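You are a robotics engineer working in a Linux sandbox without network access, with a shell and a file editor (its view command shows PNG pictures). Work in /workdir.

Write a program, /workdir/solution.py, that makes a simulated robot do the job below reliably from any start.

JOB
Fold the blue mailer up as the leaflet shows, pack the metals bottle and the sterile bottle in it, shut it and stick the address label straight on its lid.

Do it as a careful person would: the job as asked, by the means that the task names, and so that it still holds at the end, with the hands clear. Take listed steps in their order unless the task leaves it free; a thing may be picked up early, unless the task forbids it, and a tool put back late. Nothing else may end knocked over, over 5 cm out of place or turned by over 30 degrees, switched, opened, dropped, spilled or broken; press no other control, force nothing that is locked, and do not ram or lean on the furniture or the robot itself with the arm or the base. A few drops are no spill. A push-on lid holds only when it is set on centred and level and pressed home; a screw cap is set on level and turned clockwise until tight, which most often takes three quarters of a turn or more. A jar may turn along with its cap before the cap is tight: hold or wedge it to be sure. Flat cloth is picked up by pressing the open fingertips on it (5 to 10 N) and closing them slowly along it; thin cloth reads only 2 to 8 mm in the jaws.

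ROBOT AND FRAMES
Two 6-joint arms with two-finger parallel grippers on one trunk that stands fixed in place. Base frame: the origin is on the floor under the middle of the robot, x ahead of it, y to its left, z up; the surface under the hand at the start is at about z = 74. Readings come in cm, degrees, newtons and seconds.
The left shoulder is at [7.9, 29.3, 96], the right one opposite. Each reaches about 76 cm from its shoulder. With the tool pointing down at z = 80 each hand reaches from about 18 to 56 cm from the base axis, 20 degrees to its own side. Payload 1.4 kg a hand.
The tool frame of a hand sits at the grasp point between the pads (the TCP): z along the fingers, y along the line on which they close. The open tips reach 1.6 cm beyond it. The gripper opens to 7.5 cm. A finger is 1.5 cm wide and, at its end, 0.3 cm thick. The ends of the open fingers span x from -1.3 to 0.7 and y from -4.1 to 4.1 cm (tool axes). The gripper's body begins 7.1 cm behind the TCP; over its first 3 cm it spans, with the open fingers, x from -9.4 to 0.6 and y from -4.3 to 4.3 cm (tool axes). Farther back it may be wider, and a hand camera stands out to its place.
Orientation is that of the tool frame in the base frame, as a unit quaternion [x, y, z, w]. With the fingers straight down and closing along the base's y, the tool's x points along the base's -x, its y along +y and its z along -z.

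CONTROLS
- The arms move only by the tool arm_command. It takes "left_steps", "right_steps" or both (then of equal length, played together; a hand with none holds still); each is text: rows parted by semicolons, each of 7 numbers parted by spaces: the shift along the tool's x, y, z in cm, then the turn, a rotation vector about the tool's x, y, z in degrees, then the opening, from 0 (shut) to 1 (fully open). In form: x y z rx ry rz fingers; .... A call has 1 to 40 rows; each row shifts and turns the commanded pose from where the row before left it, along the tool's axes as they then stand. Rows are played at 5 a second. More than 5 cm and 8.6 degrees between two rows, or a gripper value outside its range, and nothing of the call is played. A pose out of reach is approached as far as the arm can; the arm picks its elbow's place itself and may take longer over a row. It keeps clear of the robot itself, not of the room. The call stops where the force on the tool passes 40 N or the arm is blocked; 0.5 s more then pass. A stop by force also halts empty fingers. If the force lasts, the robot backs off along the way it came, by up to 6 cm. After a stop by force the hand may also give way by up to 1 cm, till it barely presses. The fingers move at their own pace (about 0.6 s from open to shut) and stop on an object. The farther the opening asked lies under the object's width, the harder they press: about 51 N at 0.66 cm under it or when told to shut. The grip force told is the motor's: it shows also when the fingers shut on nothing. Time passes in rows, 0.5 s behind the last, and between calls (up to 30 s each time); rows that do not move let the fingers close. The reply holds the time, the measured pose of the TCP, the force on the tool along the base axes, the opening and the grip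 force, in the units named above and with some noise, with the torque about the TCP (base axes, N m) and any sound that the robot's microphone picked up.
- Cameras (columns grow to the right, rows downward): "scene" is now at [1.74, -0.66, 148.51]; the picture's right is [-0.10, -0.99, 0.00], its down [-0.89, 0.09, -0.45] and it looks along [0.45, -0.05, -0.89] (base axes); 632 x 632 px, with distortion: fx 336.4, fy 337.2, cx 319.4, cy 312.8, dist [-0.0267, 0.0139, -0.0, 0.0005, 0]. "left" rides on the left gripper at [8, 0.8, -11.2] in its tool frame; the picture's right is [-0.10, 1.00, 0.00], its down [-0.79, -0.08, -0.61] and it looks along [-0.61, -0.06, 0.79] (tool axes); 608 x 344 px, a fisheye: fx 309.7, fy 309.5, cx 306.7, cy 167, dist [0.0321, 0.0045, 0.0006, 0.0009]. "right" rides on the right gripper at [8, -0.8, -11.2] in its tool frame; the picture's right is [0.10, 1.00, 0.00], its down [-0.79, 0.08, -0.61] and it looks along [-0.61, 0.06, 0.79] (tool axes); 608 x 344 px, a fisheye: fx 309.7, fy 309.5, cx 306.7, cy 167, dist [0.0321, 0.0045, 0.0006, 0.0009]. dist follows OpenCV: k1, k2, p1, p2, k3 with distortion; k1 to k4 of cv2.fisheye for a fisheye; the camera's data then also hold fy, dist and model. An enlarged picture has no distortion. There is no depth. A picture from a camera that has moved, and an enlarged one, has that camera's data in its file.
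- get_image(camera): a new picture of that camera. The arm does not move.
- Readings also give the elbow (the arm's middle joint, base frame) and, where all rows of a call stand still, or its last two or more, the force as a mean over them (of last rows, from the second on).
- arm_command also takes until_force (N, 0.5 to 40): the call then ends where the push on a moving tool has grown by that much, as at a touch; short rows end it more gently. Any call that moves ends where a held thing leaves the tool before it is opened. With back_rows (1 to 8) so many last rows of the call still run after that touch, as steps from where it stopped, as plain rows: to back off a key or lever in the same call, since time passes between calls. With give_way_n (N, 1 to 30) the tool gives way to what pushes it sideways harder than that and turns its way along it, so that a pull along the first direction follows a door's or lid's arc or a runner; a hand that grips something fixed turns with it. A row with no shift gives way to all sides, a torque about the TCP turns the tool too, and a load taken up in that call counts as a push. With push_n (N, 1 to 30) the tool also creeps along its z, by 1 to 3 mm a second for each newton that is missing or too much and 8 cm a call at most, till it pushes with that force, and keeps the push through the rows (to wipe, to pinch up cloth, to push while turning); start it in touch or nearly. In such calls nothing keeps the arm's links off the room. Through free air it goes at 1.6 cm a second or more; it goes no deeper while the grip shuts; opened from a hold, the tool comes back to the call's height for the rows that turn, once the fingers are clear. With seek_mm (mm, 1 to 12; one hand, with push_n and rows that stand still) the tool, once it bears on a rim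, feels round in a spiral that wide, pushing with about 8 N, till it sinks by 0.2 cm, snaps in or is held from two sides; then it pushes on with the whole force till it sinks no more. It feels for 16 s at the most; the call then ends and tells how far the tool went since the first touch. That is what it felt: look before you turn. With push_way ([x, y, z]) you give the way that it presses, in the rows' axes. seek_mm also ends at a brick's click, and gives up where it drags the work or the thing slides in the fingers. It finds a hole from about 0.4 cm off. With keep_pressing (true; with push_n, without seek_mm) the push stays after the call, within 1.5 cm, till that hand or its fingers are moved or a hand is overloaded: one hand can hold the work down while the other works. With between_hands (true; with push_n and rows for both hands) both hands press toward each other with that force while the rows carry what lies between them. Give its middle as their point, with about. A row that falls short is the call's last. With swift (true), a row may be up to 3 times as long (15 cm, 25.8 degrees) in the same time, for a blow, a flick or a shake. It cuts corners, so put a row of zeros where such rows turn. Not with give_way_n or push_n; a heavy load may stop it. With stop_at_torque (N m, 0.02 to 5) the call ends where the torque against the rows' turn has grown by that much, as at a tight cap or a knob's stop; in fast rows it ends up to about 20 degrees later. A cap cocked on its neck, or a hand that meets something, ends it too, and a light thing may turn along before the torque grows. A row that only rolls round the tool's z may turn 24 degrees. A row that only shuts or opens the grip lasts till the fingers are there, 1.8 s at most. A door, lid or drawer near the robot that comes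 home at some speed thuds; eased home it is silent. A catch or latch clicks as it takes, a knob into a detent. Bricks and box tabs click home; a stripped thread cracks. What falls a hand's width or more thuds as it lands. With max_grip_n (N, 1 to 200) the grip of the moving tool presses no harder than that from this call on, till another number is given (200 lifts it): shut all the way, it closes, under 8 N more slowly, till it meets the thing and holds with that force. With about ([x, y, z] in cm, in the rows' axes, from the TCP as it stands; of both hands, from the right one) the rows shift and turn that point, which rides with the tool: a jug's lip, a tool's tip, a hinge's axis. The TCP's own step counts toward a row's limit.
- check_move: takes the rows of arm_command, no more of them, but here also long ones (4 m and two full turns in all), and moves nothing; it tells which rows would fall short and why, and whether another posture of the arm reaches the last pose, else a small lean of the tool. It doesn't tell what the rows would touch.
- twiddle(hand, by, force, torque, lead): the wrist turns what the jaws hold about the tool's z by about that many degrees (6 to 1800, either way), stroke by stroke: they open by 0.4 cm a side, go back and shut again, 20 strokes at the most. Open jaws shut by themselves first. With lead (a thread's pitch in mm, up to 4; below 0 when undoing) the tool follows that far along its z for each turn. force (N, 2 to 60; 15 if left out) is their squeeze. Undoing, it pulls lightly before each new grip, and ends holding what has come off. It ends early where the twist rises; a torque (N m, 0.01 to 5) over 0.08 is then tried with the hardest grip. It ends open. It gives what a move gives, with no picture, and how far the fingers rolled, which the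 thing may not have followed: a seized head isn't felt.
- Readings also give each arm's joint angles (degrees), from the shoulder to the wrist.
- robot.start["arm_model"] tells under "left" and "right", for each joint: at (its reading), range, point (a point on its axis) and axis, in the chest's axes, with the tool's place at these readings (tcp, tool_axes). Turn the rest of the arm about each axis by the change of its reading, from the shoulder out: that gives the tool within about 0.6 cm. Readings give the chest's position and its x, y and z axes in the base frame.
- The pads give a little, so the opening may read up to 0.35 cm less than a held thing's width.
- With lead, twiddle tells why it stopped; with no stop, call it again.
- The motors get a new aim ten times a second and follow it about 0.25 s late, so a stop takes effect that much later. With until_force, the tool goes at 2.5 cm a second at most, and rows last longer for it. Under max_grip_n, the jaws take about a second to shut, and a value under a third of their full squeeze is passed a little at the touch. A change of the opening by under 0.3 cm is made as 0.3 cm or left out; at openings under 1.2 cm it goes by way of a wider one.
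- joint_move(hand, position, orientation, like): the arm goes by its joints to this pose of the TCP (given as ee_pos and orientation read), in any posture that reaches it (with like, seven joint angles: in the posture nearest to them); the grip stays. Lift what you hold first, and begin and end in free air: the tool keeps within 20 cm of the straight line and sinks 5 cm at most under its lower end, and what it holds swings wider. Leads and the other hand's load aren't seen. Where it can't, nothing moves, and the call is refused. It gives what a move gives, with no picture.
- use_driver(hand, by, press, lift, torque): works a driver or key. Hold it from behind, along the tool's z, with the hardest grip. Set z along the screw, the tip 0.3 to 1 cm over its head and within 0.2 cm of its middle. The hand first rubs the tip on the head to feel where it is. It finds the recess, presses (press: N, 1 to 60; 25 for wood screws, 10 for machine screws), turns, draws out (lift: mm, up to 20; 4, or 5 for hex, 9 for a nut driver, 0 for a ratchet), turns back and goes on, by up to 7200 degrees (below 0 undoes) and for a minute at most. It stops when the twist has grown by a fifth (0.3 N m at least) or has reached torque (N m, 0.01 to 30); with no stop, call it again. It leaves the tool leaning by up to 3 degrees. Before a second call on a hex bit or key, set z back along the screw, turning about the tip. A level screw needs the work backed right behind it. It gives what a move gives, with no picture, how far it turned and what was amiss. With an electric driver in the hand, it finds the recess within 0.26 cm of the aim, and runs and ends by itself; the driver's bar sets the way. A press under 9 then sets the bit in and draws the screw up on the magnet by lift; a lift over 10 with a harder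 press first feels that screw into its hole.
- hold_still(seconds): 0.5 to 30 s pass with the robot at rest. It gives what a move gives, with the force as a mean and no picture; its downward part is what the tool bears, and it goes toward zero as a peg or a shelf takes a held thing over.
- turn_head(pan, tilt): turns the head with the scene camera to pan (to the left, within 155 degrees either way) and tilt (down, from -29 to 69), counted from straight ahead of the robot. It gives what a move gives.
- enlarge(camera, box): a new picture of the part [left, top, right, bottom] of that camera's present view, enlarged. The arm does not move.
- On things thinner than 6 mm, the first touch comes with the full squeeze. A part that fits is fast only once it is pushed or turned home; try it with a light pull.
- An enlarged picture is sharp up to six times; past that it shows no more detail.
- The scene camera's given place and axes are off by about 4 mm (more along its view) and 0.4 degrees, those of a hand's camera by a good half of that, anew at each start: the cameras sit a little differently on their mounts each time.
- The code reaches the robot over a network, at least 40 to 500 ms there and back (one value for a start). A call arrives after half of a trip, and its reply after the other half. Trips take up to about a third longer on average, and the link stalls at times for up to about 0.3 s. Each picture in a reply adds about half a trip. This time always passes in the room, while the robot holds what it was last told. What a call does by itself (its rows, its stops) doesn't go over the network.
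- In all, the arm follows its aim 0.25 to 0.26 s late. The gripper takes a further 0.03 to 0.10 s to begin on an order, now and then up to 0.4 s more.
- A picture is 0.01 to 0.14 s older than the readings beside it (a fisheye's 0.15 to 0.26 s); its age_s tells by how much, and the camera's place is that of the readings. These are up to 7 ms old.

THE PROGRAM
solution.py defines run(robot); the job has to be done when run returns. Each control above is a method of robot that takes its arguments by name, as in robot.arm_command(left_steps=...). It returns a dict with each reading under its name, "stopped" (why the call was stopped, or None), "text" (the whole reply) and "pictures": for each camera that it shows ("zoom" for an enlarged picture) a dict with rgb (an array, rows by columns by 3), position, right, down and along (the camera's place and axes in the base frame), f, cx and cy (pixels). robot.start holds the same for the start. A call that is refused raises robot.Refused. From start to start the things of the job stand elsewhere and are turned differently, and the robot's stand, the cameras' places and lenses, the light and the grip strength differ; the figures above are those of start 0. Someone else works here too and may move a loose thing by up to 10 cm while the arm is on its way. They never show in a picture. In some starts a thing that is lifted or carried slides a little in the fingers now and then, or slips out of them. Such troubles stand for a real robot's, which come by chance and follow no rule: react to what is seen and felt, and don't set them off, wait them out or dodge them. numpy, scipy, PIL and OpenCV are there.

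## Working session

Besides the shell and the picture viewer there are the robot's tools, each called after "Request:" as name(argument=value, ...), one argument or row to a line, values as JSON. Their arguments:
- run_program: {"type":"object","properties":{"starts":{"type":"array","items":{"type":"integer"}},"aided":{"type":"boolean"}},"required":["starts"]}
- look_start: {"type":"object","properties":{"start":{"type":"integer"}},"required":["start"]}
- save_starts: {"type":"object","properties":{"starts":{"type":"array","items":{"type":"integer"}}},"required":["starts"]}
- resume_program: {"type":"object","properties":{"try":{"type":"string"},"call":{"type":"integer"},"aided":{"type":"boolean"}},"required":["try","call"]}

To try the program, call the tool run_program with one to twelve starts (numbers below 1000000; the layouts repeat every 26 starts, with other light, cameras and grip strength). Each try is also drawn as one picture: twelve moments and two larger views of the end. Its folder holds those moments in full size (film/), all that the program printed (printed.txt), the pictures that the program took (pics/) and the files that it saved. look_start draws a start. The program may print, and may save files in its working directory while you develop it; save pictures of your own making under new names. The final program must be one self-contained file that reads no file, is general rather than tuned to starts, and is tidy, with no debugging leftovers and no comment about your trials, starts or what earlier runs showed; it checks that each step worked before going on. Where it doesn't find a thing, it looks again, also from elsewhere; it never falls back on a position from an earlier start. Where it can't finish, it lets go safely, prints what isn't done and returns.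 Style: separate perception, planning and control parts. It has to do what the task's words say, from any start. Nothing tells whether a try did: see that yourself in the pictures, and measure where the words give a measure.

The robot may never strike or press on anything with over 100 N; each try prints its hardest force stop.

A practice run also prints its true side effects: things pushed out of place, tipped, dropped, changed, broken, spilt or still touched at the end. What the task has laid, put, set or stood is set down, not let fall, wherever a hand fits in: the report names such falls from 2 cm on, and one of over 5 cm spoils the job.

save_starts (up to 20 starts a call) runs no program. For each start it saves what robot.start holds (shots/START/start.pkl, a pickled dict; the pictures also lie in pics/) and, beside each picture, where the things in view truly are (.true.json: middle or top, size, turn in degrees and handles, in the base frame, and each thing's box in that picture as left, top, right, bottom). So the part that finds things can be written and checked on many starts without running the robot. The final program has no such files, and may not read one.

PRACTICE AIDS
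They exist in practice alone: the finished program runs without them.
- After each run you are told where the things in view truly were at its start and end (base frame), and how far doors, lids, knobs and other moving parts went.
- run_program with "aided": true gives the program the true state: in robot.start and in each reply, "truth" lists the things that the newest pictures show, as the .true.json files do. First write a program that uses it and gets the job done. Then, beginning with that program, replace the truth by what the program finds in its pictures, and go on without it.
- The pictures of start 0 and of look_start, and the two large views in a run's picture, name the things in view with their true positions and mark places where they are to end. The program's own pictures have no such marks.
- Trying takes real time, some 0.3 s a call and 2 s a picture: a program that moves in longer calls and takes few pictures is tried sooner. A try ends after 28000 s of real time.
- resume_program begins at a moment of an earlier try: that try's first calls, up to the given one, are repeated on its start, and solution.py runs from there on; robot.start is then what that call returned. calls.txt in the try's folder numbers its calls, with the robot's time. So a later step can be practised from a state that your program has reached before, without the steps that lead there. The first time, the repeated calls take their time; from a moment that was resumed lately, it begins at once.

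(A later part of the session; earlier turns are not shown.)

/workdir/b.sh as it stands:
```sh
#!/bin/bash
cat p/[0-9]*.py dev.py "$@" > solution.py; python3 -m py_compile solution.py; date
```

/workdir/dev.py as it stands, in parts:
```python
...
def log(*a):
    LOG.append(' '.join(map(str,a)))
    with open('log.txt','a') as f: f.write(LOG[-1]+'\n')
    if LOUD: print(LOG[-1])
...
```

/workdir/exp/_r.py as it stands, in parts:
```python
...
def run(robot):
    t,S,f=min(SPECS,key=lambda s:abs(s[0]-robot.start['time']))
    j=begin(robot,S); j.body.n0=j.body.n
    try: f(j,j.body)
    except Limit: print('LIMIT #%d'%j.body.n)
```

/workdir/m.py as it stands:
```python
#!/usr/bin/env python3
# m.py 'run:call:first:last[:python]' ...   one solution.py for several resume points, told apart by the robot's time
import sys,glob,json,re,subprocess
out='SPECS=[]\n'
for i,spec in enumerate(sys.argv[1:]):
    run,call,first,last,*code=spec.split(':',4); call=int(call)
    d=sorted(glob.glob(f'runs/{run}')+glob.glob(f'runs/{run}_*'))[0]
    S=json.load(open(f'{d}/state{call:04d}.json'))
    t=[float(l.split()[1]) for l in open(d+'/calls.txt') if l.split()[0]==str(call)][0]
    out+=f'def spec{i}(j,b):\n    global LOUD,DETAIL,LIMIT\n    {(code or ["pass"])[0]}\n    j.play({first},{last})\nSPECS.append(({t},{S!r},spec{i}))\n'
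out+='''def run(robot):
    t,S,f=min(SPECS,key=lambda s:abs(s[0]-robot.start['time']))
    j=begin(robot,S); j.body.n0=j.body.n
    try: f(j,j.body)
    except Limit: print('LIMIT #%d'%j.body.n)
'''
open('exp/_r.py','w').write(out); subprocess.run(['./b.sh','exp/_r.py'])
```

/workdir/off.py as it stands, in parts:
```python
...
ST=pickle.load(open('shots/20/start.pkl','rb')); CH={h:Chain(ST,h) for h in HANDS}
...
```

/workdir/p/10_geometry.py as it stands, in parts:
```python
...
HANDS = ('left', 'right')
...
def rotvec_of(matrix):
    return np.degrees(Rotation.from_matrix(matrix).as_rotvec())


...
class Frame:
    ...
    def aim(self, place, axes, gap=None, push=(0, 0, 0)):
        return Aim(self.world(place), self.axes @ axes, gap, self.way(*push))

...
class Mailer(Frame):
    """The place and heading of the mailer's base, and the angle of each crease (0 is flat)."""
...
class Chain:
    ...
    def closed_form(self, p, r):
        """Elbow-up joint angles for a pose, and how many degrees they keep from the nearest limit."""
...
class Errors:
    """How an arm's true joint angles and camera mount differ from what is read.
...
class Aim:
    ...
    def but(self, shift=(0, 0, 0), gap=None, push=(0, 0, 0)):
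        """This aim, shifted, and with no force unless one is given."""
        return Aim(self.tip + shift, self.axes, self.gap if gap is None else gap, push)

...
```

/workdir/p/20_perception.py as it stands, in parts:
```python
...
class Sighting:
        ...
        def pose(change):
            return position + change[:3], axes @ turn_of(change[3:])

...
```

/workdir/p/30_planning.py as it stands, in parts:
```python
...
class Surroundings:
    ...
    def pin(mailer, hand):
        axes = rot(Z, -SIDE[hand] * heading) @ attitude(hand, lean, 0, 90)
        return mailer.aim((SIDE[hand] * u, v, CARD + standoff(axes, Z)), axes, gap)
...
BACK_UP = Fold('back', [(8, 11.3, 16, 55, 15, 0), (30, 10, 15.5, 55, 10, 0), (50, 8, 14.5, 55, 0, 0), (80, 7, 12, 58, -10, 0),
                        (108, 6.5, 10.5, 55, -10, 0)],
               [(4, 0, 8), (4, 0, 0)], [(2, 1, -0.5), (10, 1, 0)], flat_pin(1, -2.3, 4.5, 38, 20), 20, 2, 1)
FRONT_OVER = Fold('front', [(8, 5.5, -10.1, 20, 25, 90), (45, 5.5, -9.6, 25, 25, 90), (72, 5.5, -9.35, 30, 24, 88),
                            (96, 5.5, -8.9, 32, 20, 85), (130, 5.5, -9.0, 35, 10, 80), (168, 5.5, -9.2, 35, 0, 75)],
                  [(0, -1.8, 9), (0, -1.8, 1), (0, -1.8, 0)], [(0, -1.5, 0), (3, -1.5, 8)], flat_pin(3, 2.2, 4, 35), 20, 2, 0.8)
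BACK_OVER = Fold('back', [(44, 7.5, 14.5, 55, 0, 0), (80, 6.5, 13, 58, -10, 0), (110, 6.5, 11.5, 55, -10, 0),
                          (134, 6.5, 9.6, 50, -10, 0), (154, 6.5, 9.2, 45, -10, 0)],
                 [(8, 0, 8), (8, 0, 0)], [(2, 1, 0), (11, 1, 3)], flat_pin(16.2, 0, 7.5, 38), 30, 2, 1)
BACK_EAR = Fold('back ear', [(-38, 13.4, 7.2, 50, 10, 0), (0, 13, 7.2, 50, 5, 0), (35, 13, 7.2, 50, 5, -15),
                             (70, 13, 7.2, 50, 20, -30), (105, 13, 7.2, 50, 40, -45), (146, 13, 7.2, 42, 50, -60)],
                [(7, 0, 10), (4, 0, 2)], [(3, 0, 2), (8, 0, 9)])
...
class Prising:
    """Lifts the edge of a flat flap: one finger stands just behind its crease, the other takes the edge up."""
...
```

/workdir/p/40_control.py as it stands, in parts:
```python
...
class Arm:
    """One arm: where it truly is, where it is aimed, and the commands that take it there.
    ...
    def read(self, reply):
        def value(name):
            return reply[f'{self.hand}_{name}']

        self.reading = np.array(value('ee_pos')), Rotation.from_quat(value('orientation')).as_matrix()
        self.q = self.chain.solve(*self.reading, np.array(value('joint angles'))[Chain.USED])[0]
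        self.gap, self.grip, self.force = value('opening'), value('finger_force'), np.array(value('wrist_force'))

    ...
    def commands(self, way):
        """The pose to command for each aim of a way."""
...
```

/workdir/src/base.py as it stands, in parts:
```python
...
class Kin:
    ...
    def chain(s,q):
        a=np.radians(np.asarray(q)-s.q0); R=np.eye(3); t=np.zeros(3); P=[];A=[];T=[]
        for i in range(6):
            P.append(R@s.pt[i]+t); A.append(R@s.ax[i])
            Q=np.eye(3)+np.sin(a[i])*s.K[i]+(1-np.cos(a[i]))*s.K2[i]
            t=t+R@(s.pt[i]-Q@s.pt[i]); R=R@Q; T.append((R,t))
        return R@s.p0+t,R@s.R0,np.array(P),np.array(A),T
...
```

```bash
cd /workdir && for r in 090_start20 091_start9; do echo "--- $r"; cut -c1-200 runs/$r/log.txt | sed 's/  */ /g'; done
```

```text
--- 090_start20
 184 L[ -5.4 -12.1 9.8]0.0 F[-1. -0. 3.] R[2.8 3. 1.5]4.0 F[-0. 1. 20.] | [0.4 0.2] 1 front=16
 aim [ -5.5 -12. 9.6] push [0. 0. 0.] q [ 47. -1. 141. 4. 92. -52.] lag [-0.3 0. 0.5 -0.8 -0.1 -0.1] trim [0. 0. 0. 0. 0. 0.] off 0.6 1 16
 185 L[ -5.4 -11.9 0.7]0.0 F[ 0. -0. 2.] R[2.8 3. 1.5]4.0 F[-1. 0. 20.] | [0.4 0.2] 1 front=16
 aim [ -5.5 -12. 0.7] push [0. 0. 0.] q [ 46. 19. 149. -24. 92. -53.] lag [ 0.1 -0.1 0.4 -0.3 0.1 0.2] trim [0. 0. 0. 0. 0. 0.] off 0.6 1 7
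 186 L[ -5.5 -10.1 0.8]0.0 F[ 2. 1. -2.] R[2.8 3. 1.5]4.0 F[-0. 1. 20.] | [0.4 0.2] 1 front=16
 aim [ -5.5 -10. 0.7] push [-0. 0.1 0.2] q [ 43. 20. 147. -24. 89. -56.] lag [-0.3 0.3 0. -0.4 -0.5 0.2] trim [0. 0. 0. 0. 0. 0.] off 0.9 2 5
 187 L[-5.6 -9.9 1.5]0.0 F[ 1. -1. -4.] R[2.8 3. 1.5]4.0 F[ 0. 1. 20.] | [0.4 0.2] 1 front=25
 aim [-5.5 -9.6 1.7] push [-0. 0.4 0.7] q [ 41. 18. 147. -22. 85. -57.] lag [ 0.3 -0. -0. -0.6 0.7 0.2] trim [-0.3 0.2 0. -0.3 -0.4 0.2] off 2.1 3 4
 188 L[-5.6 -9.6 2. ]0.0 F[ 0. -2. -3.] R[2.8 3. 1.6]4.0 F[-1. 2. 19.] | [0.4 0.3] 1 front=32
 aim [-5.5 -9.3 2.1] push [0. 0.7 0.9] q [ 40. 17. 146. -21. 84. -58.] lag [ 0.2 0.3 -0. -1. 0.5 0.1] trim [-0.2 0.1 -0. -0.8 0.2 0.3] off 2.7 4 1
 189 L[-5.7 -9.5 2.2]0.0 F[ 0. -4. -4.] R[2.8 3. 1.6]4.0 F[-1. 2. 19.] | [0.4 0.3] 1 front=34
 aim [-5.5 -9. 2.6] push [0. 0.9 1. ] q [ 40. 17. 146. -21. 84. -58.] lag [-0.3 -0.1 -0.2 -0.8 -0.2 -0.2] trim [-0.1 0.3 -0.1 -1.6 0.6 0.3] off 3.5 6 1
 190 L[-5.7 -9.2 2.6]0.0 F[ 0. -5. -3.] R[2.8 3. 1.6]4.0 F[-1. 2. 19.] | [0.4 0.3] 1 front=40
 aim [-5.5 -8.6 2.9] push [0. 1.2 1. ] q [ 38. 16. 145. -19. 82. -58.] lag [-0.1 0.1 0. -1.5 0. -0.5] trim [-0.4 0.2 -0.2 -2.2 0.4 0.1] off 4.2 7 3
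 191 L[-5.8 -9. 2.7]0.0 F[-1. -7. -1.] R[2.8 3. 1.6]4.0 F[ 0. 2. 19.] | [0.4 0.3] 1 front=42
 aim [-5.5 -8.2 3.2] push [0. 1.4 0.9] q [ 37. 16. 145. -19. 80. -59.] lag [-0. -0.1 -0.6 -0.8 0.5 -0.3] trim [-0.5 0.3 -0.2 -3.4 0.4 -0.4] off 5.2 9 1
 192 L[-5.8 -8.7 3. ]0.0 F[-2. -7. -0.] R[2.8 3. 1.6]4.0 F[-0. 1. 19.] | [0.4 0.3] 1 front=47
 aim [-5.5 -8.2 3.2] push [0. 1.4 0.9] q [ 36. 15. 145. -19. 80. -59.] lag [ 0.3 0.3 -0.2 -1.4 0.6 -0.1] trim [-0.6 0.2 -0.7 -4. 0.8 -0.6] off 5.6 10 1
 193 L[-5.6 -6.8 4.2]0.0 F[-2. -3. -2.] R[2.8 3. 1.6]4.0 F[-1. 2. 20.] | [0.4 0.3] 0 front=74
 aim [-5.5 -7.7 3.5] push [-0. 1.6 0.9] q [ 35. 15. 143. -20. 79. -61.] lag [ 0.5 0.4 0.8 0.1 -1. 0.8] trim [-0.4 0.4 -0.8 -5. 1.3 -0.8] off 4.6 9 3
 194 L[-5.5 -4.7 4.5]0.0 F[-1. -6. -0.] R[2.8 3. 1.6]4.0 F[-1. 1. 20.] | [0.4 0.3] 0 front=104
 aim [-5.5 -5.9 3.9] push [-0. 2.7 0.2] q [ 30. 18. 138. -16. 73. -60.] lag [ 0.3 0. 0.5 1.7 -1.2 0. ] trim [-0.2 0.2 -0.4 -2.5 0.7 -0.4] off 2.1 3 6
 195 L[-5.8 -1.7 4.5]0.0 F[-0. -3. 1.] R[2.8 3. 1.6]4.0 F[-0. 1. 20.] | [0.4 0.3] 0 front=60
 aim [-5.5 -4.1 3.6] push [-0. 3.4 -1.6] q [ 25. 23. 126. -6. 67. -59.] lag [ 0.7 0.2 0.8 3.2 -2.4 0.5] trim [-0.1 0.1 -0.2 -1.2 0.3 -0.2] off 0.6 2 7
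 196 L[-7.2 -1. 1.1]0.0 F[-0. -5. 1.] R[2.8 3. 1.6]4.0 F[-1. 2. 19.] | [0.4 0.3] 0 front=60
 aim [-5.5 -2.1 2.3] push [-0. 4.4 -8.2] q [ 21. 36. 112. 11. 64. -56.] lag [ 0.7 -1.2 -0.5 2.3 -4.8 0.8] trim [-0.1 0. -0.1 -0.6 0.2 -0.1] off 0.6 2 8
--- 091_start9
 309 R[2.6 2.5 7.6]4.0 F[-1. 0. -1.] | [ 0.4 -0.1] 0
 aim [3. 2.2 6.5] push [0. 0. 0.] q [ 41. 54. 62. 33. 66. -38.] lag [-0.1 0.8 0.8 -0.1 0.1 -0.3] trim [0. 0. 0. 0. 0. 0.] off 1.2 2 11
 310 R[2.9 2.3 1.6]4.0 F[-1. -0. 2.] | [ 0.4 -0.1] 0
 aim [3. 2.2 1.5] push [0. 0. 0.] q [ 41. 59. 66. 25. 66. -39.] lag [-0. -0.1 0.3 0.1 -0.1 0.6] trim [0. 0. 0. 0. 0. 0.] off 2.1 2 7
 311 R[2.9 2.3 1.1]4.0 F[-1. 1. 14.] | [ 0.4 -0.1] 0
 aim [3. 2.2 0.5] push [ 0. 0. -8.] q [ 41. 60. 67. 24. 66. -39.] lag [ 0. 0.5 0.3 -0.4 -0. 0.1] trim [0. 0. 0. 0. 0. 0.] off 7.7 11 2
 312 R[2.8 2.4 1.3]4.0 F[-1. 1. 9.] | [ 0.4 -0.1] 0
 aim [2.9 2.3 1.1] push [ 0. 0. -10.] q [ 41. 60. 67. 25. 66. -39.] lag [-0.1 0.2 0.1 -0.1 0. 0. ] trim [0. 0. 0. 0. 0. 0.] off 6.2 11 3
 313 R[2.7 2.4 1.4]4.0 F[-0. -0. 13.] | [ 0.4 -0.1] 0
 aim [2.9 2.3 1.1] push [ 0. 0. -13.] q [ 41. 60. 67. 25. 66. -39.] lag [-0.1 0.2 0.2 -0.1 0.1 0.1] trim [0. 0. 0. 0. 0. 0.] off 10.8 17 3
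 314 R[2.6 2.4 1.5]4.0 F[-1. 1. 19.] | [ 0.4 -0.1] 0
 aim [2.9 2.3 1.1] push [ 0. 0. -16.] q [ 41. 60. 68. 25. 66. -39.] lag [-0. 0.3 0.2 0.1 0.2 -0. ] trim [0. 0. 0. 0. 0. 0.] off 12.7 21 3
 STOP 315 stopped in row 3 (right hand): the arm was blocked (hand on something outside); the commanded pose is now the 
 315 R[2. 2.8 2.5]4.0 F[2. 0. 4.] | [ 0.4 -0.1] 0
 aim [2.9 2.3 1.1] push [ 0. 0. -19.] q [ 41. 60. 67. 24. 66. -39.] lag [-0. 0.9 0.6 0.8 0.6 0.1] trim [0. 0. 0. 0. 0. 0.] off 15.5 26 3
 STOP 316 stopped in row 8 (right hand): the arm was blocked (hand on something outside); the commanded pose is now the 
 316 R[1.9 2.9 2.7]4.0 F[ 2. -0. 6.] | [ 0.4 -0.1] 0
 aim [2.9 2.3 1.1] push [ 0. 0. -22.] q [ 41. 60. 67. 24. 66. -39.] lag [-0. 1.1 0.7 0.9 0.5 -0. ] trim [0. 0. 0. 0. 0. 0.] off 17.5 29 8
 STOP 317 stopped in row 8 (right hand): the arm was blocked (hand on something outside); the commanded pose is now the 
 317 R[1.7 3. 3. ]4.0 F[ 3. -3. 4.] | [ 0.4 -0.1] 0
 aim [2.9 2.3 1.1] push [ 0. 0. -25.] q [ 41. 60. 68. 23. 66. -39.] lag [-0. 1.7 -0.2 2. 0.9 0. ] trim [0. 0. 0. 0. 0. 0.] off 19.5 33 8
 STOP 318 stopped in row 8 (right hand): the arm was blocked (hand on something outside); the commanded pose is now the 
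 318 R[1.6 3.1 3.2]4.0 F[ 3. -2. 6.] | [ 0.4 -0.1] 0
 aim [2.9 2.3 1.1] push [ 0. 0. -28.] q [ 41. 60. 69. 23. 66. -39.] lag [-0.1 1.9 -0.1 2.2 0.8 -0. ] trim [0. 0. 0. 0. 0. 0.] off 20.9 35 8
 STOP 319 stopped in row 8 (right hand): the arm was blocked (hand on something outside); the commanded pose is now the 
 319 R[1.7 3. 3.1]4.0 F[ 2. -0. 4.] | [ 0.4 -0.1] 0
 aim [2.9 2.3 1.1] push [ 0. 0. -31.] q [ 41. 60. 69. 24. 66. -39.] lag [-0. 1.8 0. 1.9 0.8 0. ] trim [0. 0. 0. 0. 0. 0.] off 22.5 38 9
 STOP 320 stopped in row 8 (right hand): the arm was blocked (hand on something outside); the commanded pose is now the 
 320 R[1.7 3. 3.6]4.0 F[ 3. -3. 3.] | [ 0.6 -0.1] 0
 aim [2.9 2.3 1.1] push [ 0. 0. -34.] q [ 41. 59. 70. 23. 66. -39.] lag [-0.1 2.8 -1. 2.7 0.7 -0. ] trim [0. 0. 0. 0. 0. 0.] off 24.4 41 9
 STOP 321 stopped in row 8 (right hand): the arm was blocked (hand on something outside); the commanded pose is now the 
 321 R[1.8 2.9 3.8]4.0 F[ 2. -2. 2.] | [ 0.8 -0.3] 0
 aim [2.9 2.3 1.1] push [ 0. 0. -37.] q [ 41. 59. 70. 24. 66. -39.] lag [-0.1 3.2 -1.3 2.2 0.6 0. ] trim [0. 0. 0. 0. 0. 0.] off 25.9 44 9
 322 R[3.1 1.9 0.7]4.0 F[ 5. -5. 0.] | [ 0.7 -0.3] 0
 aim [2.9 2.3 2.1] push [0. 0. 0.] q [ 41. 61. 65. 27. 66. -38.] lag [ 0. -2.3 1.9 -1.9 0.1 -0.2] trim [0. 0. 0. 0. 0. 0.] off 0.5 2 6
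 323 R[2.5 2.5 1.2]4.0 F[-3. 2. 19.] | [ 0.7 -0.3] 0
 aim [2.9 2.3 1.1] push [ 0. 0. -14.] q [ 41. 62. 65. 27. 66. -39.] lag [ 0.1 -1.1 2.6 -1.8 0.4 0.5] trim [0. 0. 0. 0. 0. 0.] off 11.5 18 6
 324 R[3.1 2. 1.1]4.0 F[ 0. -1. -2.] | [ 0.8 -0.4] 0
 aim [2.9 2.3 2.1] push [0. 0. 0.] q [ 41. 61. 63. 29. 65. -39.] lag [ 0.1 -2.4 3. -3.1 0.7 -0.2] trim [0. 0. 0. 0. 0. 0.] off 3.3 4 5
 STOP 325 stopped in row 7 (right hand): the arm was blocked (hand on something outside); the commanded pose is now the 
 325 R[2. 2.8 2.2]4.0 F[ 2. -0. 6.] | [ 0.8 -0.3] 0
 aim [2.9 2.3 1.1] push [ 0. 0. -17.] q [ 41. 61. 65. 26. 65. -39.] lag [-0. -0.3 2.8 -1.4 1.1 0.6] trim [0. 0. 0. 0. 0. 0.] off 14.2 22 7
 326 R[3.3 1.9 0.7]4.0 F[-4. 6. -2.] | [ 0.7 -0.3] 0
 aim [2.9 2.3 2.1] push [0. 0. 0.] q [ 41. 60. 66. 26. 66. -38.] lag [-0.2 -1.3 -0.1 -0.2 -0.5 -0.2] trim [0. 0. 0. 0. 0. 0.] off 2.9 3 6
 STOP 327 stopped in row 7 (right hand): the arm was blocked (hand on something outside); the commanded pose is now the 
 327 R[2. 2.8 2.5]4.0 F[1. 1. 6.] | [ 0.7 -0.3] 0
 aim [2.9 2.3 1.1] push [ 0. 0. -20.] q [ 41. 60. 67. 25. 66. -39.] lag [-0.1 1. 0.6 0.6 0.2 0.2] trim [0. 0. 0. 0. 0. 0.] off 16.2 26 7
 328 R[3.7 1.6 0.8]4.0 F[-4. 4. -2.] | [ 0.7 -0.3] 0
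 aim [2.9 2.3 2.1] push [0. 0. 0.] q [ 41. 60. 67. 27. 66. -39.] lag [ 0.1 -1. -0.1 -1.6 -0.3 -0.2] trim [0. 0. 0. 0. 0. 0.] off 2.4 2 6
 STOP 329 stopped in row 8 (right hand): the arm was blocked (hand on something outside); the commanded pose is now the 
 329 R[2.1 2.7 2.7]4.0 F[ 3. -2. 4.] | [ 0.7 -0.3] 0
 aim [2.9 2.3 1.1] push [ 0. 0. -23.] q [ 41. 60. 68. 25. 66. -39.] lag [-0.1 1.5 0.2 0.6 0.4 0.5] trim [0. 0. 0. 0. 0. 0.] off 18.0 29 8
 330 R[3.2 2.1 1.4]4.0 F[ 3. -2. 1.] | [ 0.7 -0.3] 0
 aim [2.9 2.3 2.1] push [0. 0. 0.] q [ 41. 60. 65. 27. 66. -39.] lag [ 0.1 -1.1 1.1 -1.7 -0.4 -0.2] trim [0. 0. 0. 0. 0. 0.] off 0.6 1 6
```

```bash
cd /workdir && cat > t30.py <<'EOF'
exec(open('off.py').read())
class R: start=ST
def off(hand,aim):
    a=Arm(ST,hand); a.goal=a.chain.closed_form(aim.tcp,aim.axes)[0]; a.q=a.goal.copy(); a.errors=Errors()
    a.commands([aim.but(Z),aim]); p,r=a.chain.pose(a.command); p0,r0=a.chain.pose(a.goal)
    return '%.1f cm %.0f deg'%(np.linalg.norm(p-p0),np.linalg.norm(rotvec_of(r.T@r0))),(a.command-a.goal).round(0)
m=Mailer(44.3,13.6,-94)
for f in (16,17,19): print('blk',f,*off('right',FRONT_OVER.pin(m,'right').but(push=-f*Z)))
for x,y in((39,2),(44,2),(40,10)):
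  m=Mailer(x,y,-90)
  for h in HANDS:
    for n,F in dict(up=BACK_UP,front=FRONT_OVER,over=BACK_OVER,ear=BACK_EAR).items(): print(x,y,h,n,*off(h,F.pin(m,h).but(push=-F.force*Z)))
    P=Prising(m,h,'back'); print('   prise',*off(h,P.aim(45,-.3,0,24,4,0)),*off(h,Prising(m,h,'front').aim(35,-.3,0,26,4,0)))
print(CH['left'].limits)
EOF
python3 t30.py; ./m.py "086_start20:196:3:2:DETAIL=('push_round',); b.joints=True; b.chk=True; j.on=('front',); j.fold_wall(FRONT_OVER,83,76,-36) if (LIMIT:=36) else 0"
```

```text
blk 16 11.8 cm 18 deg [0. 7. 4. 7. 5. 0.]
blk 17 12.3 cm 19 deg [0. 7. 4. 7. 5. 0.]
blk 19 13.6 cm 21 deg [0. 8. 5. 8. 6. 0.]
39 2 left up 11.2 cm 21 deg [ 0.  6.  4. 10.  5. -0.]
39 2 left front 9.5 cm 17 deg [ 0.  6.  4.  5.  8. -0.]
39 2 left over 9.9 cm 20 deg [ 0.  7.  4.  1. 16. -0.]
39 2 left ear 10.7 cm 19 deg [ 0.  7.  4.  7. -5.  0.]
   prise 13.4 cm 26 deg [  0.   7.   4.  12. -14.   4.] 9.2 cm 12 deg [  0.   7.   3. -18.   6.  -3.]
39 2 right up 12.1 cm 22 deg [ 0.  6.  4. 11.  5. -0.]
39 2 right front 10.4 cm 18 deg [ 0.  7.  4.  6.  8. -0.]
39 2 right over 11.1 cm 22 deg [ 0.  8.  5.  4. 15. -0.]
39 2 right ear 11.1 cm 19 deg [ 0.  7.  5.  7. -6.  0.]
   prise 13.4 cm 25 deg [  0.   7.   4.  11. -14.   4.] 9.7 cm 11 deg [  0.   8.   3. -17.   7.  -3.]
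44 2 left up 11.9 cm 21 deg [ 0.  6.  4. 10.  6. -0.]
44 2 left front 10.3 cm 17 deg [ 0.  7.  4.  5.  8. -0.]
44 2 left over 11.2 cm 21 deg [ 0.  8.  5.  1. 16. -0.]
44 2 left ear 11.9 cm 21 deg [ 0.  7.  5.  8. -5.  0.]
   prise 15.4 cm 28 deg [  0.   7.   5.  14. -13.   4.] 9.7 cm 6 deg [  0.   9.   4. -10.   6.  -2.]
44 2 right up 12.7 cm 22 deg [ 0.  7.  4. 11.  5. -0.]
44 2 right front 11.2 cm 19 deg [ 0.  7.  4.  6.  8. -0.]
44 2 right over 12.3 cm 23 deg [ 0.  9.  5.  3. 15. -0.]
44 2 right ear 12.3 cm 21 deg [ 0.  8.  5.  8. -5.  0.]
   prise 15.4 cm 27 deg [  0.   8.   5.  12. -13.   4.] 11.1 cm 13 deg [ 0.  9.  5. -3.  7. -1.]
40 10 left up 9.6 cm 19 deg [ 0.  5.  3.  8.  7. -0.]
40 10 left front 8.0 cm 15 deg [ 0.  6.  3.  3.  9. -0.]
40 10 left over 8.2 cm 17 deg [ 0.  7.  4. -4. 16. -0.]
40 10 left ear 10.5 cm 19 deg [ 0.  6.  4.  8. -4.  0.]
   prise 14.3 cm 28 deg [  0.   6.   4.  16. -11.   4.] 8.9 cm 13 deg [  0.   6.   2. -19.   4.  -3.]
40 10 right up 14.0 cm 24 deg [ 0.  7.  5. 12.  4. -0.]
40 10 right front 12.5 cm 21 deg [ 0.  7.  4.  7.  7. -0.]
40 10 right over 13.9 cm 26 deg [ 0.  9.  5.  8. 14. -0.]
40 10 right ear 12.4 cm 20 deg [ 0.  8.  5.  6. -6.  0.]
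   prise 14.4 cm 25 deg [  0.   8.   5.   9. -16.   4.] 10.4 cm 10 deg [ 0.  9.  3. -7.  9. -1.]
[[-148.  173.]
 [ -88.  118.]
 [   2.  175.]
 [ -88.   88.]
 [   2.  178.]
 [-118.  118.]]
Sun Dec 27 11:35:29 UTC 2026
```

Request:
resume_program(
  try="086_start20",
  call=196,
  aided=true,
)

```text
start 20: the program ran to its end; ended at 472 s after 41 calls; force stops 0; side effects: kit mailer is still touched; picture: runs/092_start20/film.png
truly, at the start (base frame, cm): blue mailer middle [37.1, 5.7, 74.1], turned -92.0 degrees; metals bottle middle [34.9, 36.2, 75.7], turned 122.0 degrees; blue mailer inside top [37.5, 5.6, 74.2], turned -92.0 degrees; sterile bottle middle [55.1, 32.0, 75.7], turned -4.0 degrees; address label middle [40.3, -43.4, 81.5], turned -75.0 degrees; blue mailer left inner wall middle [37.8, 23.2, 74.1], turned to 0.0 degrees (shut 90.0, open 0.0); blue mailer left wall top middle [37.7, 20.5, 74.1], turned to 0.0 degrees (shut 90.0, open 0.0); blue mailer right front ear middle [29.1, -5.7, 74.1], turned to -0.0 degrees (shut 90.0, open 0.0); blue mailer left front ear middle [29.9, 17.6, 74.1], turned to -0.0 degrees (shut 90.0, open 0.0); blue mailer left outer wall middle [37.6, 17.8, 74.1], turned to 0.0 degrees (shut 90.0, open 0.0); blue mailer right outer wall middle [36.7, -6.4, 74.1], turned to 0.0 degrees (shut 90.0, open 0.0); blue mailer right wall top middle [36.6, -9.2, 74.1], turned to 0.0 degrees (shut 90.0, open 0.0); blue mailer right inner wall middle [36.5, -11.8, 74.1], turned to 0.0 degrees (shut 90.0, open 0.0); blue mailer left back ear middle [45.2, 17.0, 74.1], turned to 0.0 degrees (shut 90.0, open 0.0); blue mailer front wall middle [29.4, 5.9, 74.1], turned to 0.0 degrees (shut 90.0,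 open 0.0); blue mailer right back ear middle [44.3, -6.2, 74.1], turned to 0.0 degrees (shut 90.0, open 0.0)
truly, at the end (base frame, cm): blue mailer middle [45.0, 3.5, 74.1], turned -93.0 degrees; metals bottle middle [34.9, 36.2, 75.7], turned 122.0 degrees; blue mailer inside top [45.4, 3.4, 74.2], turned -93.0 degrees; sterile bottle middle [55.1, 32.0, 75.7], turned -4.0 degrees; address label middle [40.3, -43.4, 81.5], turned -75.0 degrees; blue mailer back wall middle [52.0, 3.1, 76.0], turned to 48.2 degrees (shut 90.0, open 0.0); blue mailer right outer wall middle [44.4, -8.6, 74.1], turned to 0.2 degrees (shut 90.0, open 0.0); blue mailer right back ear middle [51.3, -8.5, 75.8], turned to 0.0 degrees (shut 90.0, open 0.0); blue mailer front wall middle [38.4, 3.8, 76.2], turned to 57.2 degrees (shut 90.0, open 0.0); blue mailer right wall top middle [44.3, -11.4, 74.1], turned to -0.0 degrees (shut 90.0, open 0.0); blue mailer right front ear middle [37.9, -7.8, 76.1], turned to -0.0 degrees (shut 90.0, open 0.0); blue mailer left front ear middle [39.0, 15.4, 76.1], turned to 0.4 degrees (shut 90.0, open 0.0); blue mailer lid middle [57.1, 2.9, 81.7], turned to -0.1 degrees (shut 90.0, open 0.0); blue mailer right lid wing middle [56.2, -7.6, 82.3], turned to 20.3 degrees (shut 90.0, open 0.0); blue mailer right inner wall middle [44.2, -14.0, 74.1], turned to -0.0 degrees (shut 90.0, open 0.0); blue mailer left outer wall middle [45.6, 15.5, 74.1], turned to 0.0 degrees (shut 90.0, open 0.0)
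truly, parts that move: blue mailer left inner wall turns from 90 (shut) to 0 (open) degrees: 0 at the start, 0 to 0.1 on the way, 0.1 at the end; blue mailer left wall top turns from 90 (shut) to 0 (open) degrees: 0 at the start, 0 to 0.4 on the way, 0.4 at the end; blue mailer right front ear turns from 90 (shut) to 0 (open) degrees: -0 at the start, -0 to -0 on the way, -0 at the end; blue mailer left front ear turns from 90 (shut) to 0 (open) degrees: -0 at the start, -0 to 0.9 on the way, 0.4 at the end; blue mailer left outer wall turns from 90 (shut) to 0 (open) degrees: 0 at the start, 0 to 0.6 on the way, 0 at the end; blue mailer right outer wall turns from 90 (shut) to 0 (open) degrees: 0 at the start, 0 to 0.3 on the way, 0.2 at the end; blue mailer right wall top turns from 90 (shut) to 0 (open) degrees: 0 at the start, 0 to 0 on the way, -0 at the end; blue mailer right inner wall turns from 90 (shut) to 0 (open) degrees: 0 at the start, 0 to 0 on the way, -0 at the end
LIMIT #237
```

```bash
cd /workdir && cat > lg.sh <<'EOF'
#!/bin/bash
# lg.sh run... : logs, squeezed
for r in "$@"; do for d in runs/$r*; do echo "--- $d"; sed 's/  */ /g; s/\[ /[/g; s/\. / /g; s/\.\]/]/g; s/-0\b\([^.]\)/0\1/g' $d/log.txt | cut -c1-${W:-170}; done; done
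EOF
chmod +x lg.sh; ./lg.sh 092
```

```text
--- runs/092_start20
 213 L[-5.4 -12 9.9]0.0 F[0 0 2] R[2.8 2.5 1.5]4.0 F[-1 2 18] | [0.4 0.3] 0 front=54
 aim [-5.5 -12 9.6] push [0 0 0] q [46 -1 141 4 91 -53] lag [-0.1 0.4 0.3 -0.6 0 0 ] trim [0 0 0 0 0 0] off 0.6 1 16
 215 L[-5.3 -11.8 0.8]0.0 F[1 0 2] R[2.8 2.5 1.5]4.0 F[-1 2 18] | [0.4 0.3] 0 front=54
 aim [-5.5 -12 0.6] push [0 0 0] q [46 20 148 -23 91 -53] lag [-0.2 -0.1 0.7 -0.8 -0.5 0.1] trim [0 0 0 0 0 0] off 0.8 1 7
 217 L[-5.4 -10 1 ]0.0 F[3 0 -2] R[2.8 2.5 1.5]4.0 F[-1 2 17] | [0.4 0.3] 0 front=54
 aim [-5.5 -10 0.7] push [0 0 0] q [42 20 146 -24 88 -56] lag [-0.2 0.7 0.2 -0.8 -0.3 -0.2] trim [0 0 0 0 0 0] off 0.5 2 5
 219 L[-5.4 -9.4 2.1]0.0 F[0 0 -4] R[2.8 2.5 1.5]4.0 F[-1 2 18] | [0.4 0.3] 0 front=54
 aim [-5.5 -9.3 2.1] push [0 0 0] q [40 18 146 -21 85 -58] lag [-0.3 0.1 0.4 -0.9 -0.4 -0.2] trim [0 0 0 0 0 0] off 1.3 2 3
 221 L[-5.4 -8.7 2.8]0.0 F[1 -1 -3] R[2.8 2.5 1.5]4.0 F[0 2 19] | [0.4 0.3] 0 front=54
 aim [-5.5 -8.6 2.9] push [0 0 0] q [37 17 145 -20 81 -60] lag [0.1 0 0.2 -0.6 0.4 0.2] trim [-0.3 0.1 0.3 -0.7 -0.3 -0.2] off 1.3 2 4
 223 L[-5.6 -7.9 3.3]0.0 F[1 -2 -3] R[2.8 2.5 1.5]4.0 F[-2 1 18] | [0.4 0.3] 0 front=60
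 aim [-5.5 -7.7 3.5] push [0 0.2 0.1] q [35 16 143 -18 78 -61] lag [0 0 0.1 -0.6 -0.3 -0.1] trim [-0.3 0.1 0.5 -1.1 0 -0.1] off 1.7 3 4
 225 L[-5.5 -6.6 4 ]0.0 F[-1 -4 1] R[2.8 2.5 1.5]4.0 F[0 3 18] | [0.4 0.3] 0 front=77
 aim [-5.5 -6.8 3.8] push [0 0.9 0.3] q [32 16 142 -18 74 -61] lag [0.2 0.4 -0.1 0.2 -0.2 0 ] trim [-0.4 0 0.6 -1.6 -0.2 -0.2] off 1.0 1 4
 227 L[-5.5 -5.5 4.1]0.0 F[-2 -5 2] R[2.8 2.5 1.5]4.0 F[-1 3 17] | [0.4 0.3] 0 front=96
 aim [-5.5 -5.9 3.8] push [0 1.7 0.1] q [30 18 137 -14 72 -61] lag [0.3 0.1 0.3 0.3 -0.2 -0.2] trim [-0.3 0.3 0.5 -1.4 -0.4 -0.2] off 1.0 1 4
 229 L[-5.5 -4.3 4 ]0.0 F[-1 -6 1] R[2.8 2.5 1.5]4.0 F[0 2 18] | [0.4 0.3] 0 front=112
 aim [-5.5 -4.8 3.7] push [0 3 -0.7] q [27 21 131 -8 68 -60] lag [0.2 0.2 0.3 0.2 -0.5 -0.2] trim [-0.2 0.2 0.2 -0.7 -0.2 -0.1] off 1.5 2 5
 231 L[-5.6 -2.4 4.2]0.0 F[-1 -5 2] R[2.8 2.5 1.5]4.0 F[0 2 18] | [0.4 0.3] 0 front=131
 aim [-5.5 -3.7 3.4] push [0 3.3 -2.1] q [24 25 123 -1 63 -59] lag [0.4 0.5 0.5 1.5 -0.9 0 ] trim [-0.1 0.1 0.1 -0.3 -0.1 -0.1] off 0.8 2 5
 233 L[-6.8 -0.8 2 ]0.0 F[-2 -4 1] R[2.8 2.5 1.5]4.0 F[-1 2 19] | [0.4 0.3] 0 front=69
 aim [-5.5 -2.4 2.6] push [0 4.9 -7.3] q [21 34 112 9 63 -58] lag [0.8 -1 0.5 2 -3.9 0.9] trim [0 0 0.1 -0.2 0 0 ] off 0.6 2 6
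 235 L[-6.8 -0.9 0.7]0.0 F[-1 -3 6] R[2.8 2.5 1.5]4.0 F[0 2 20] | [0.4 0.3] 0 front=69
 aim [-5.5 -1.6 1.3] push [0 2 -9.4] q [20 41 103 20 61 -55] lag [0.5 -0.3 0.1 0.4 -3.8 0.3] trim [0 0 0 -0.1 0 0 ] off 2.7 5 4
 237 L[-8.3 -7.7 11.9]0.0 F[1 0 -3] R[2.8 2.5 1.5]4.0 F[-1 2 18] | [0.4 0.3] 0 front=57
 aim [-8.5 -7.5 11.8] push [0 0 0] q [27 -1 135 10 69 -65] lag [-0.2 -0.2 0.8 -1.3 0.2 -0.1] trim [0 0 0 0 0 0] off 1.4 2 27
 push_round#211-237 left front 0.0
```

```bash
cd /workdir && grep -n "def raise_side" -A22 p_old/50_job_v1.py; grep -n "def roll_side" -A32 p_old/50_job_v1.py | head -80; ls runs | sed -n '60,80p' | tr '\n' ' '; ls exp | tr '\n' ' '
```

```text
143:    def roll_side(self, hand):
144-        body, other, wall = self.body, OTHER[hand], SideWall(self.mailer, hand)
145-        arm, out = body.arms[hand], self.way(SIDE[hand], 0, 0)
146-        curl = wall.curl()
147-        outside = curl[0].but(2 * out)
148-        self.travel(hand, outside.but(4 * Z))
149-        body.move({hand: outside.but(Z)}, free=True)
150-        excess = self.touch_off(hand, outside)
151-        print('excess', excess)
152-        body.follow(hand, [aim.but(excess * Z, push=aim.push) for aim in curl], lead=4, speed=1.2)
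153-        double = wall.double()
154-        body.move({hand: double[0]}, rows=8)
155-        self.note('open')
156-        body.move({hand: double[1:4]}, speed=0.7, grip=10)
157-        self.note('up')
158-        body.move({hand: double[4:]}, speed=0.6, grip=10)
159-        body.move({hand: double[-1].with_gap(0)}, rows=5, grip=7)
160-        self.note('double')
161-        body.move({hand: wall.mount()}, speed=0.6)
162-        self.note('held')
163-        self.mailer = self.mailer.folded({hand + ' outer': 90, hand + ' top': 70, hand + ' inner': 65})
164-        on_top = arm.actual.but(gap=arm.aim.gap)
165-        self.unpin_base(other)
166-        pinch = wall.pinch()
167-        self.travel(other, pinch[0].but(self.way(0, -1, 2)))
168-        body.move({other: pinch[:4]}, speed=0.7)
169-        self.note('led')
170-        body.move({hand: on_top.but(0.3 * out + 0.6 * Z)}, rows=3)
171-        self.note('eased')
172-        body.move({other: pinch[4:]}, speed=0.5, grip=9)
173-        body.move({other: pinch[-1].with_gap(0)}, rows=4, grip=9)
174-        self.note('home')
175-        clicks = 0
057_start20 058_start20 059_start20 060_start20 061_start20 062_start20 063_start20 064_start20 065_start20 066_start20 067_start20 068_start20 069_start20 070_start20 071_start20 072_start20 073_start20 074_start20 075_start20 076_start20 077_start20 _r.py _s.py e1.py e10.py e11.py e12.py e13.py e2.py e3.py e4.py e5.py e6.py e7.py e8.py e9.py f1.py f2.py f3.py f4.py f5.py g0.py g1.py g2.py g3.py g4.py g5.py g6.py g7.py g8.py h1.py i1.py i2.py i3.py j1.py k1.py k2.py l0.py l1.py l2.py l3.py m1.py n1.py 
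```

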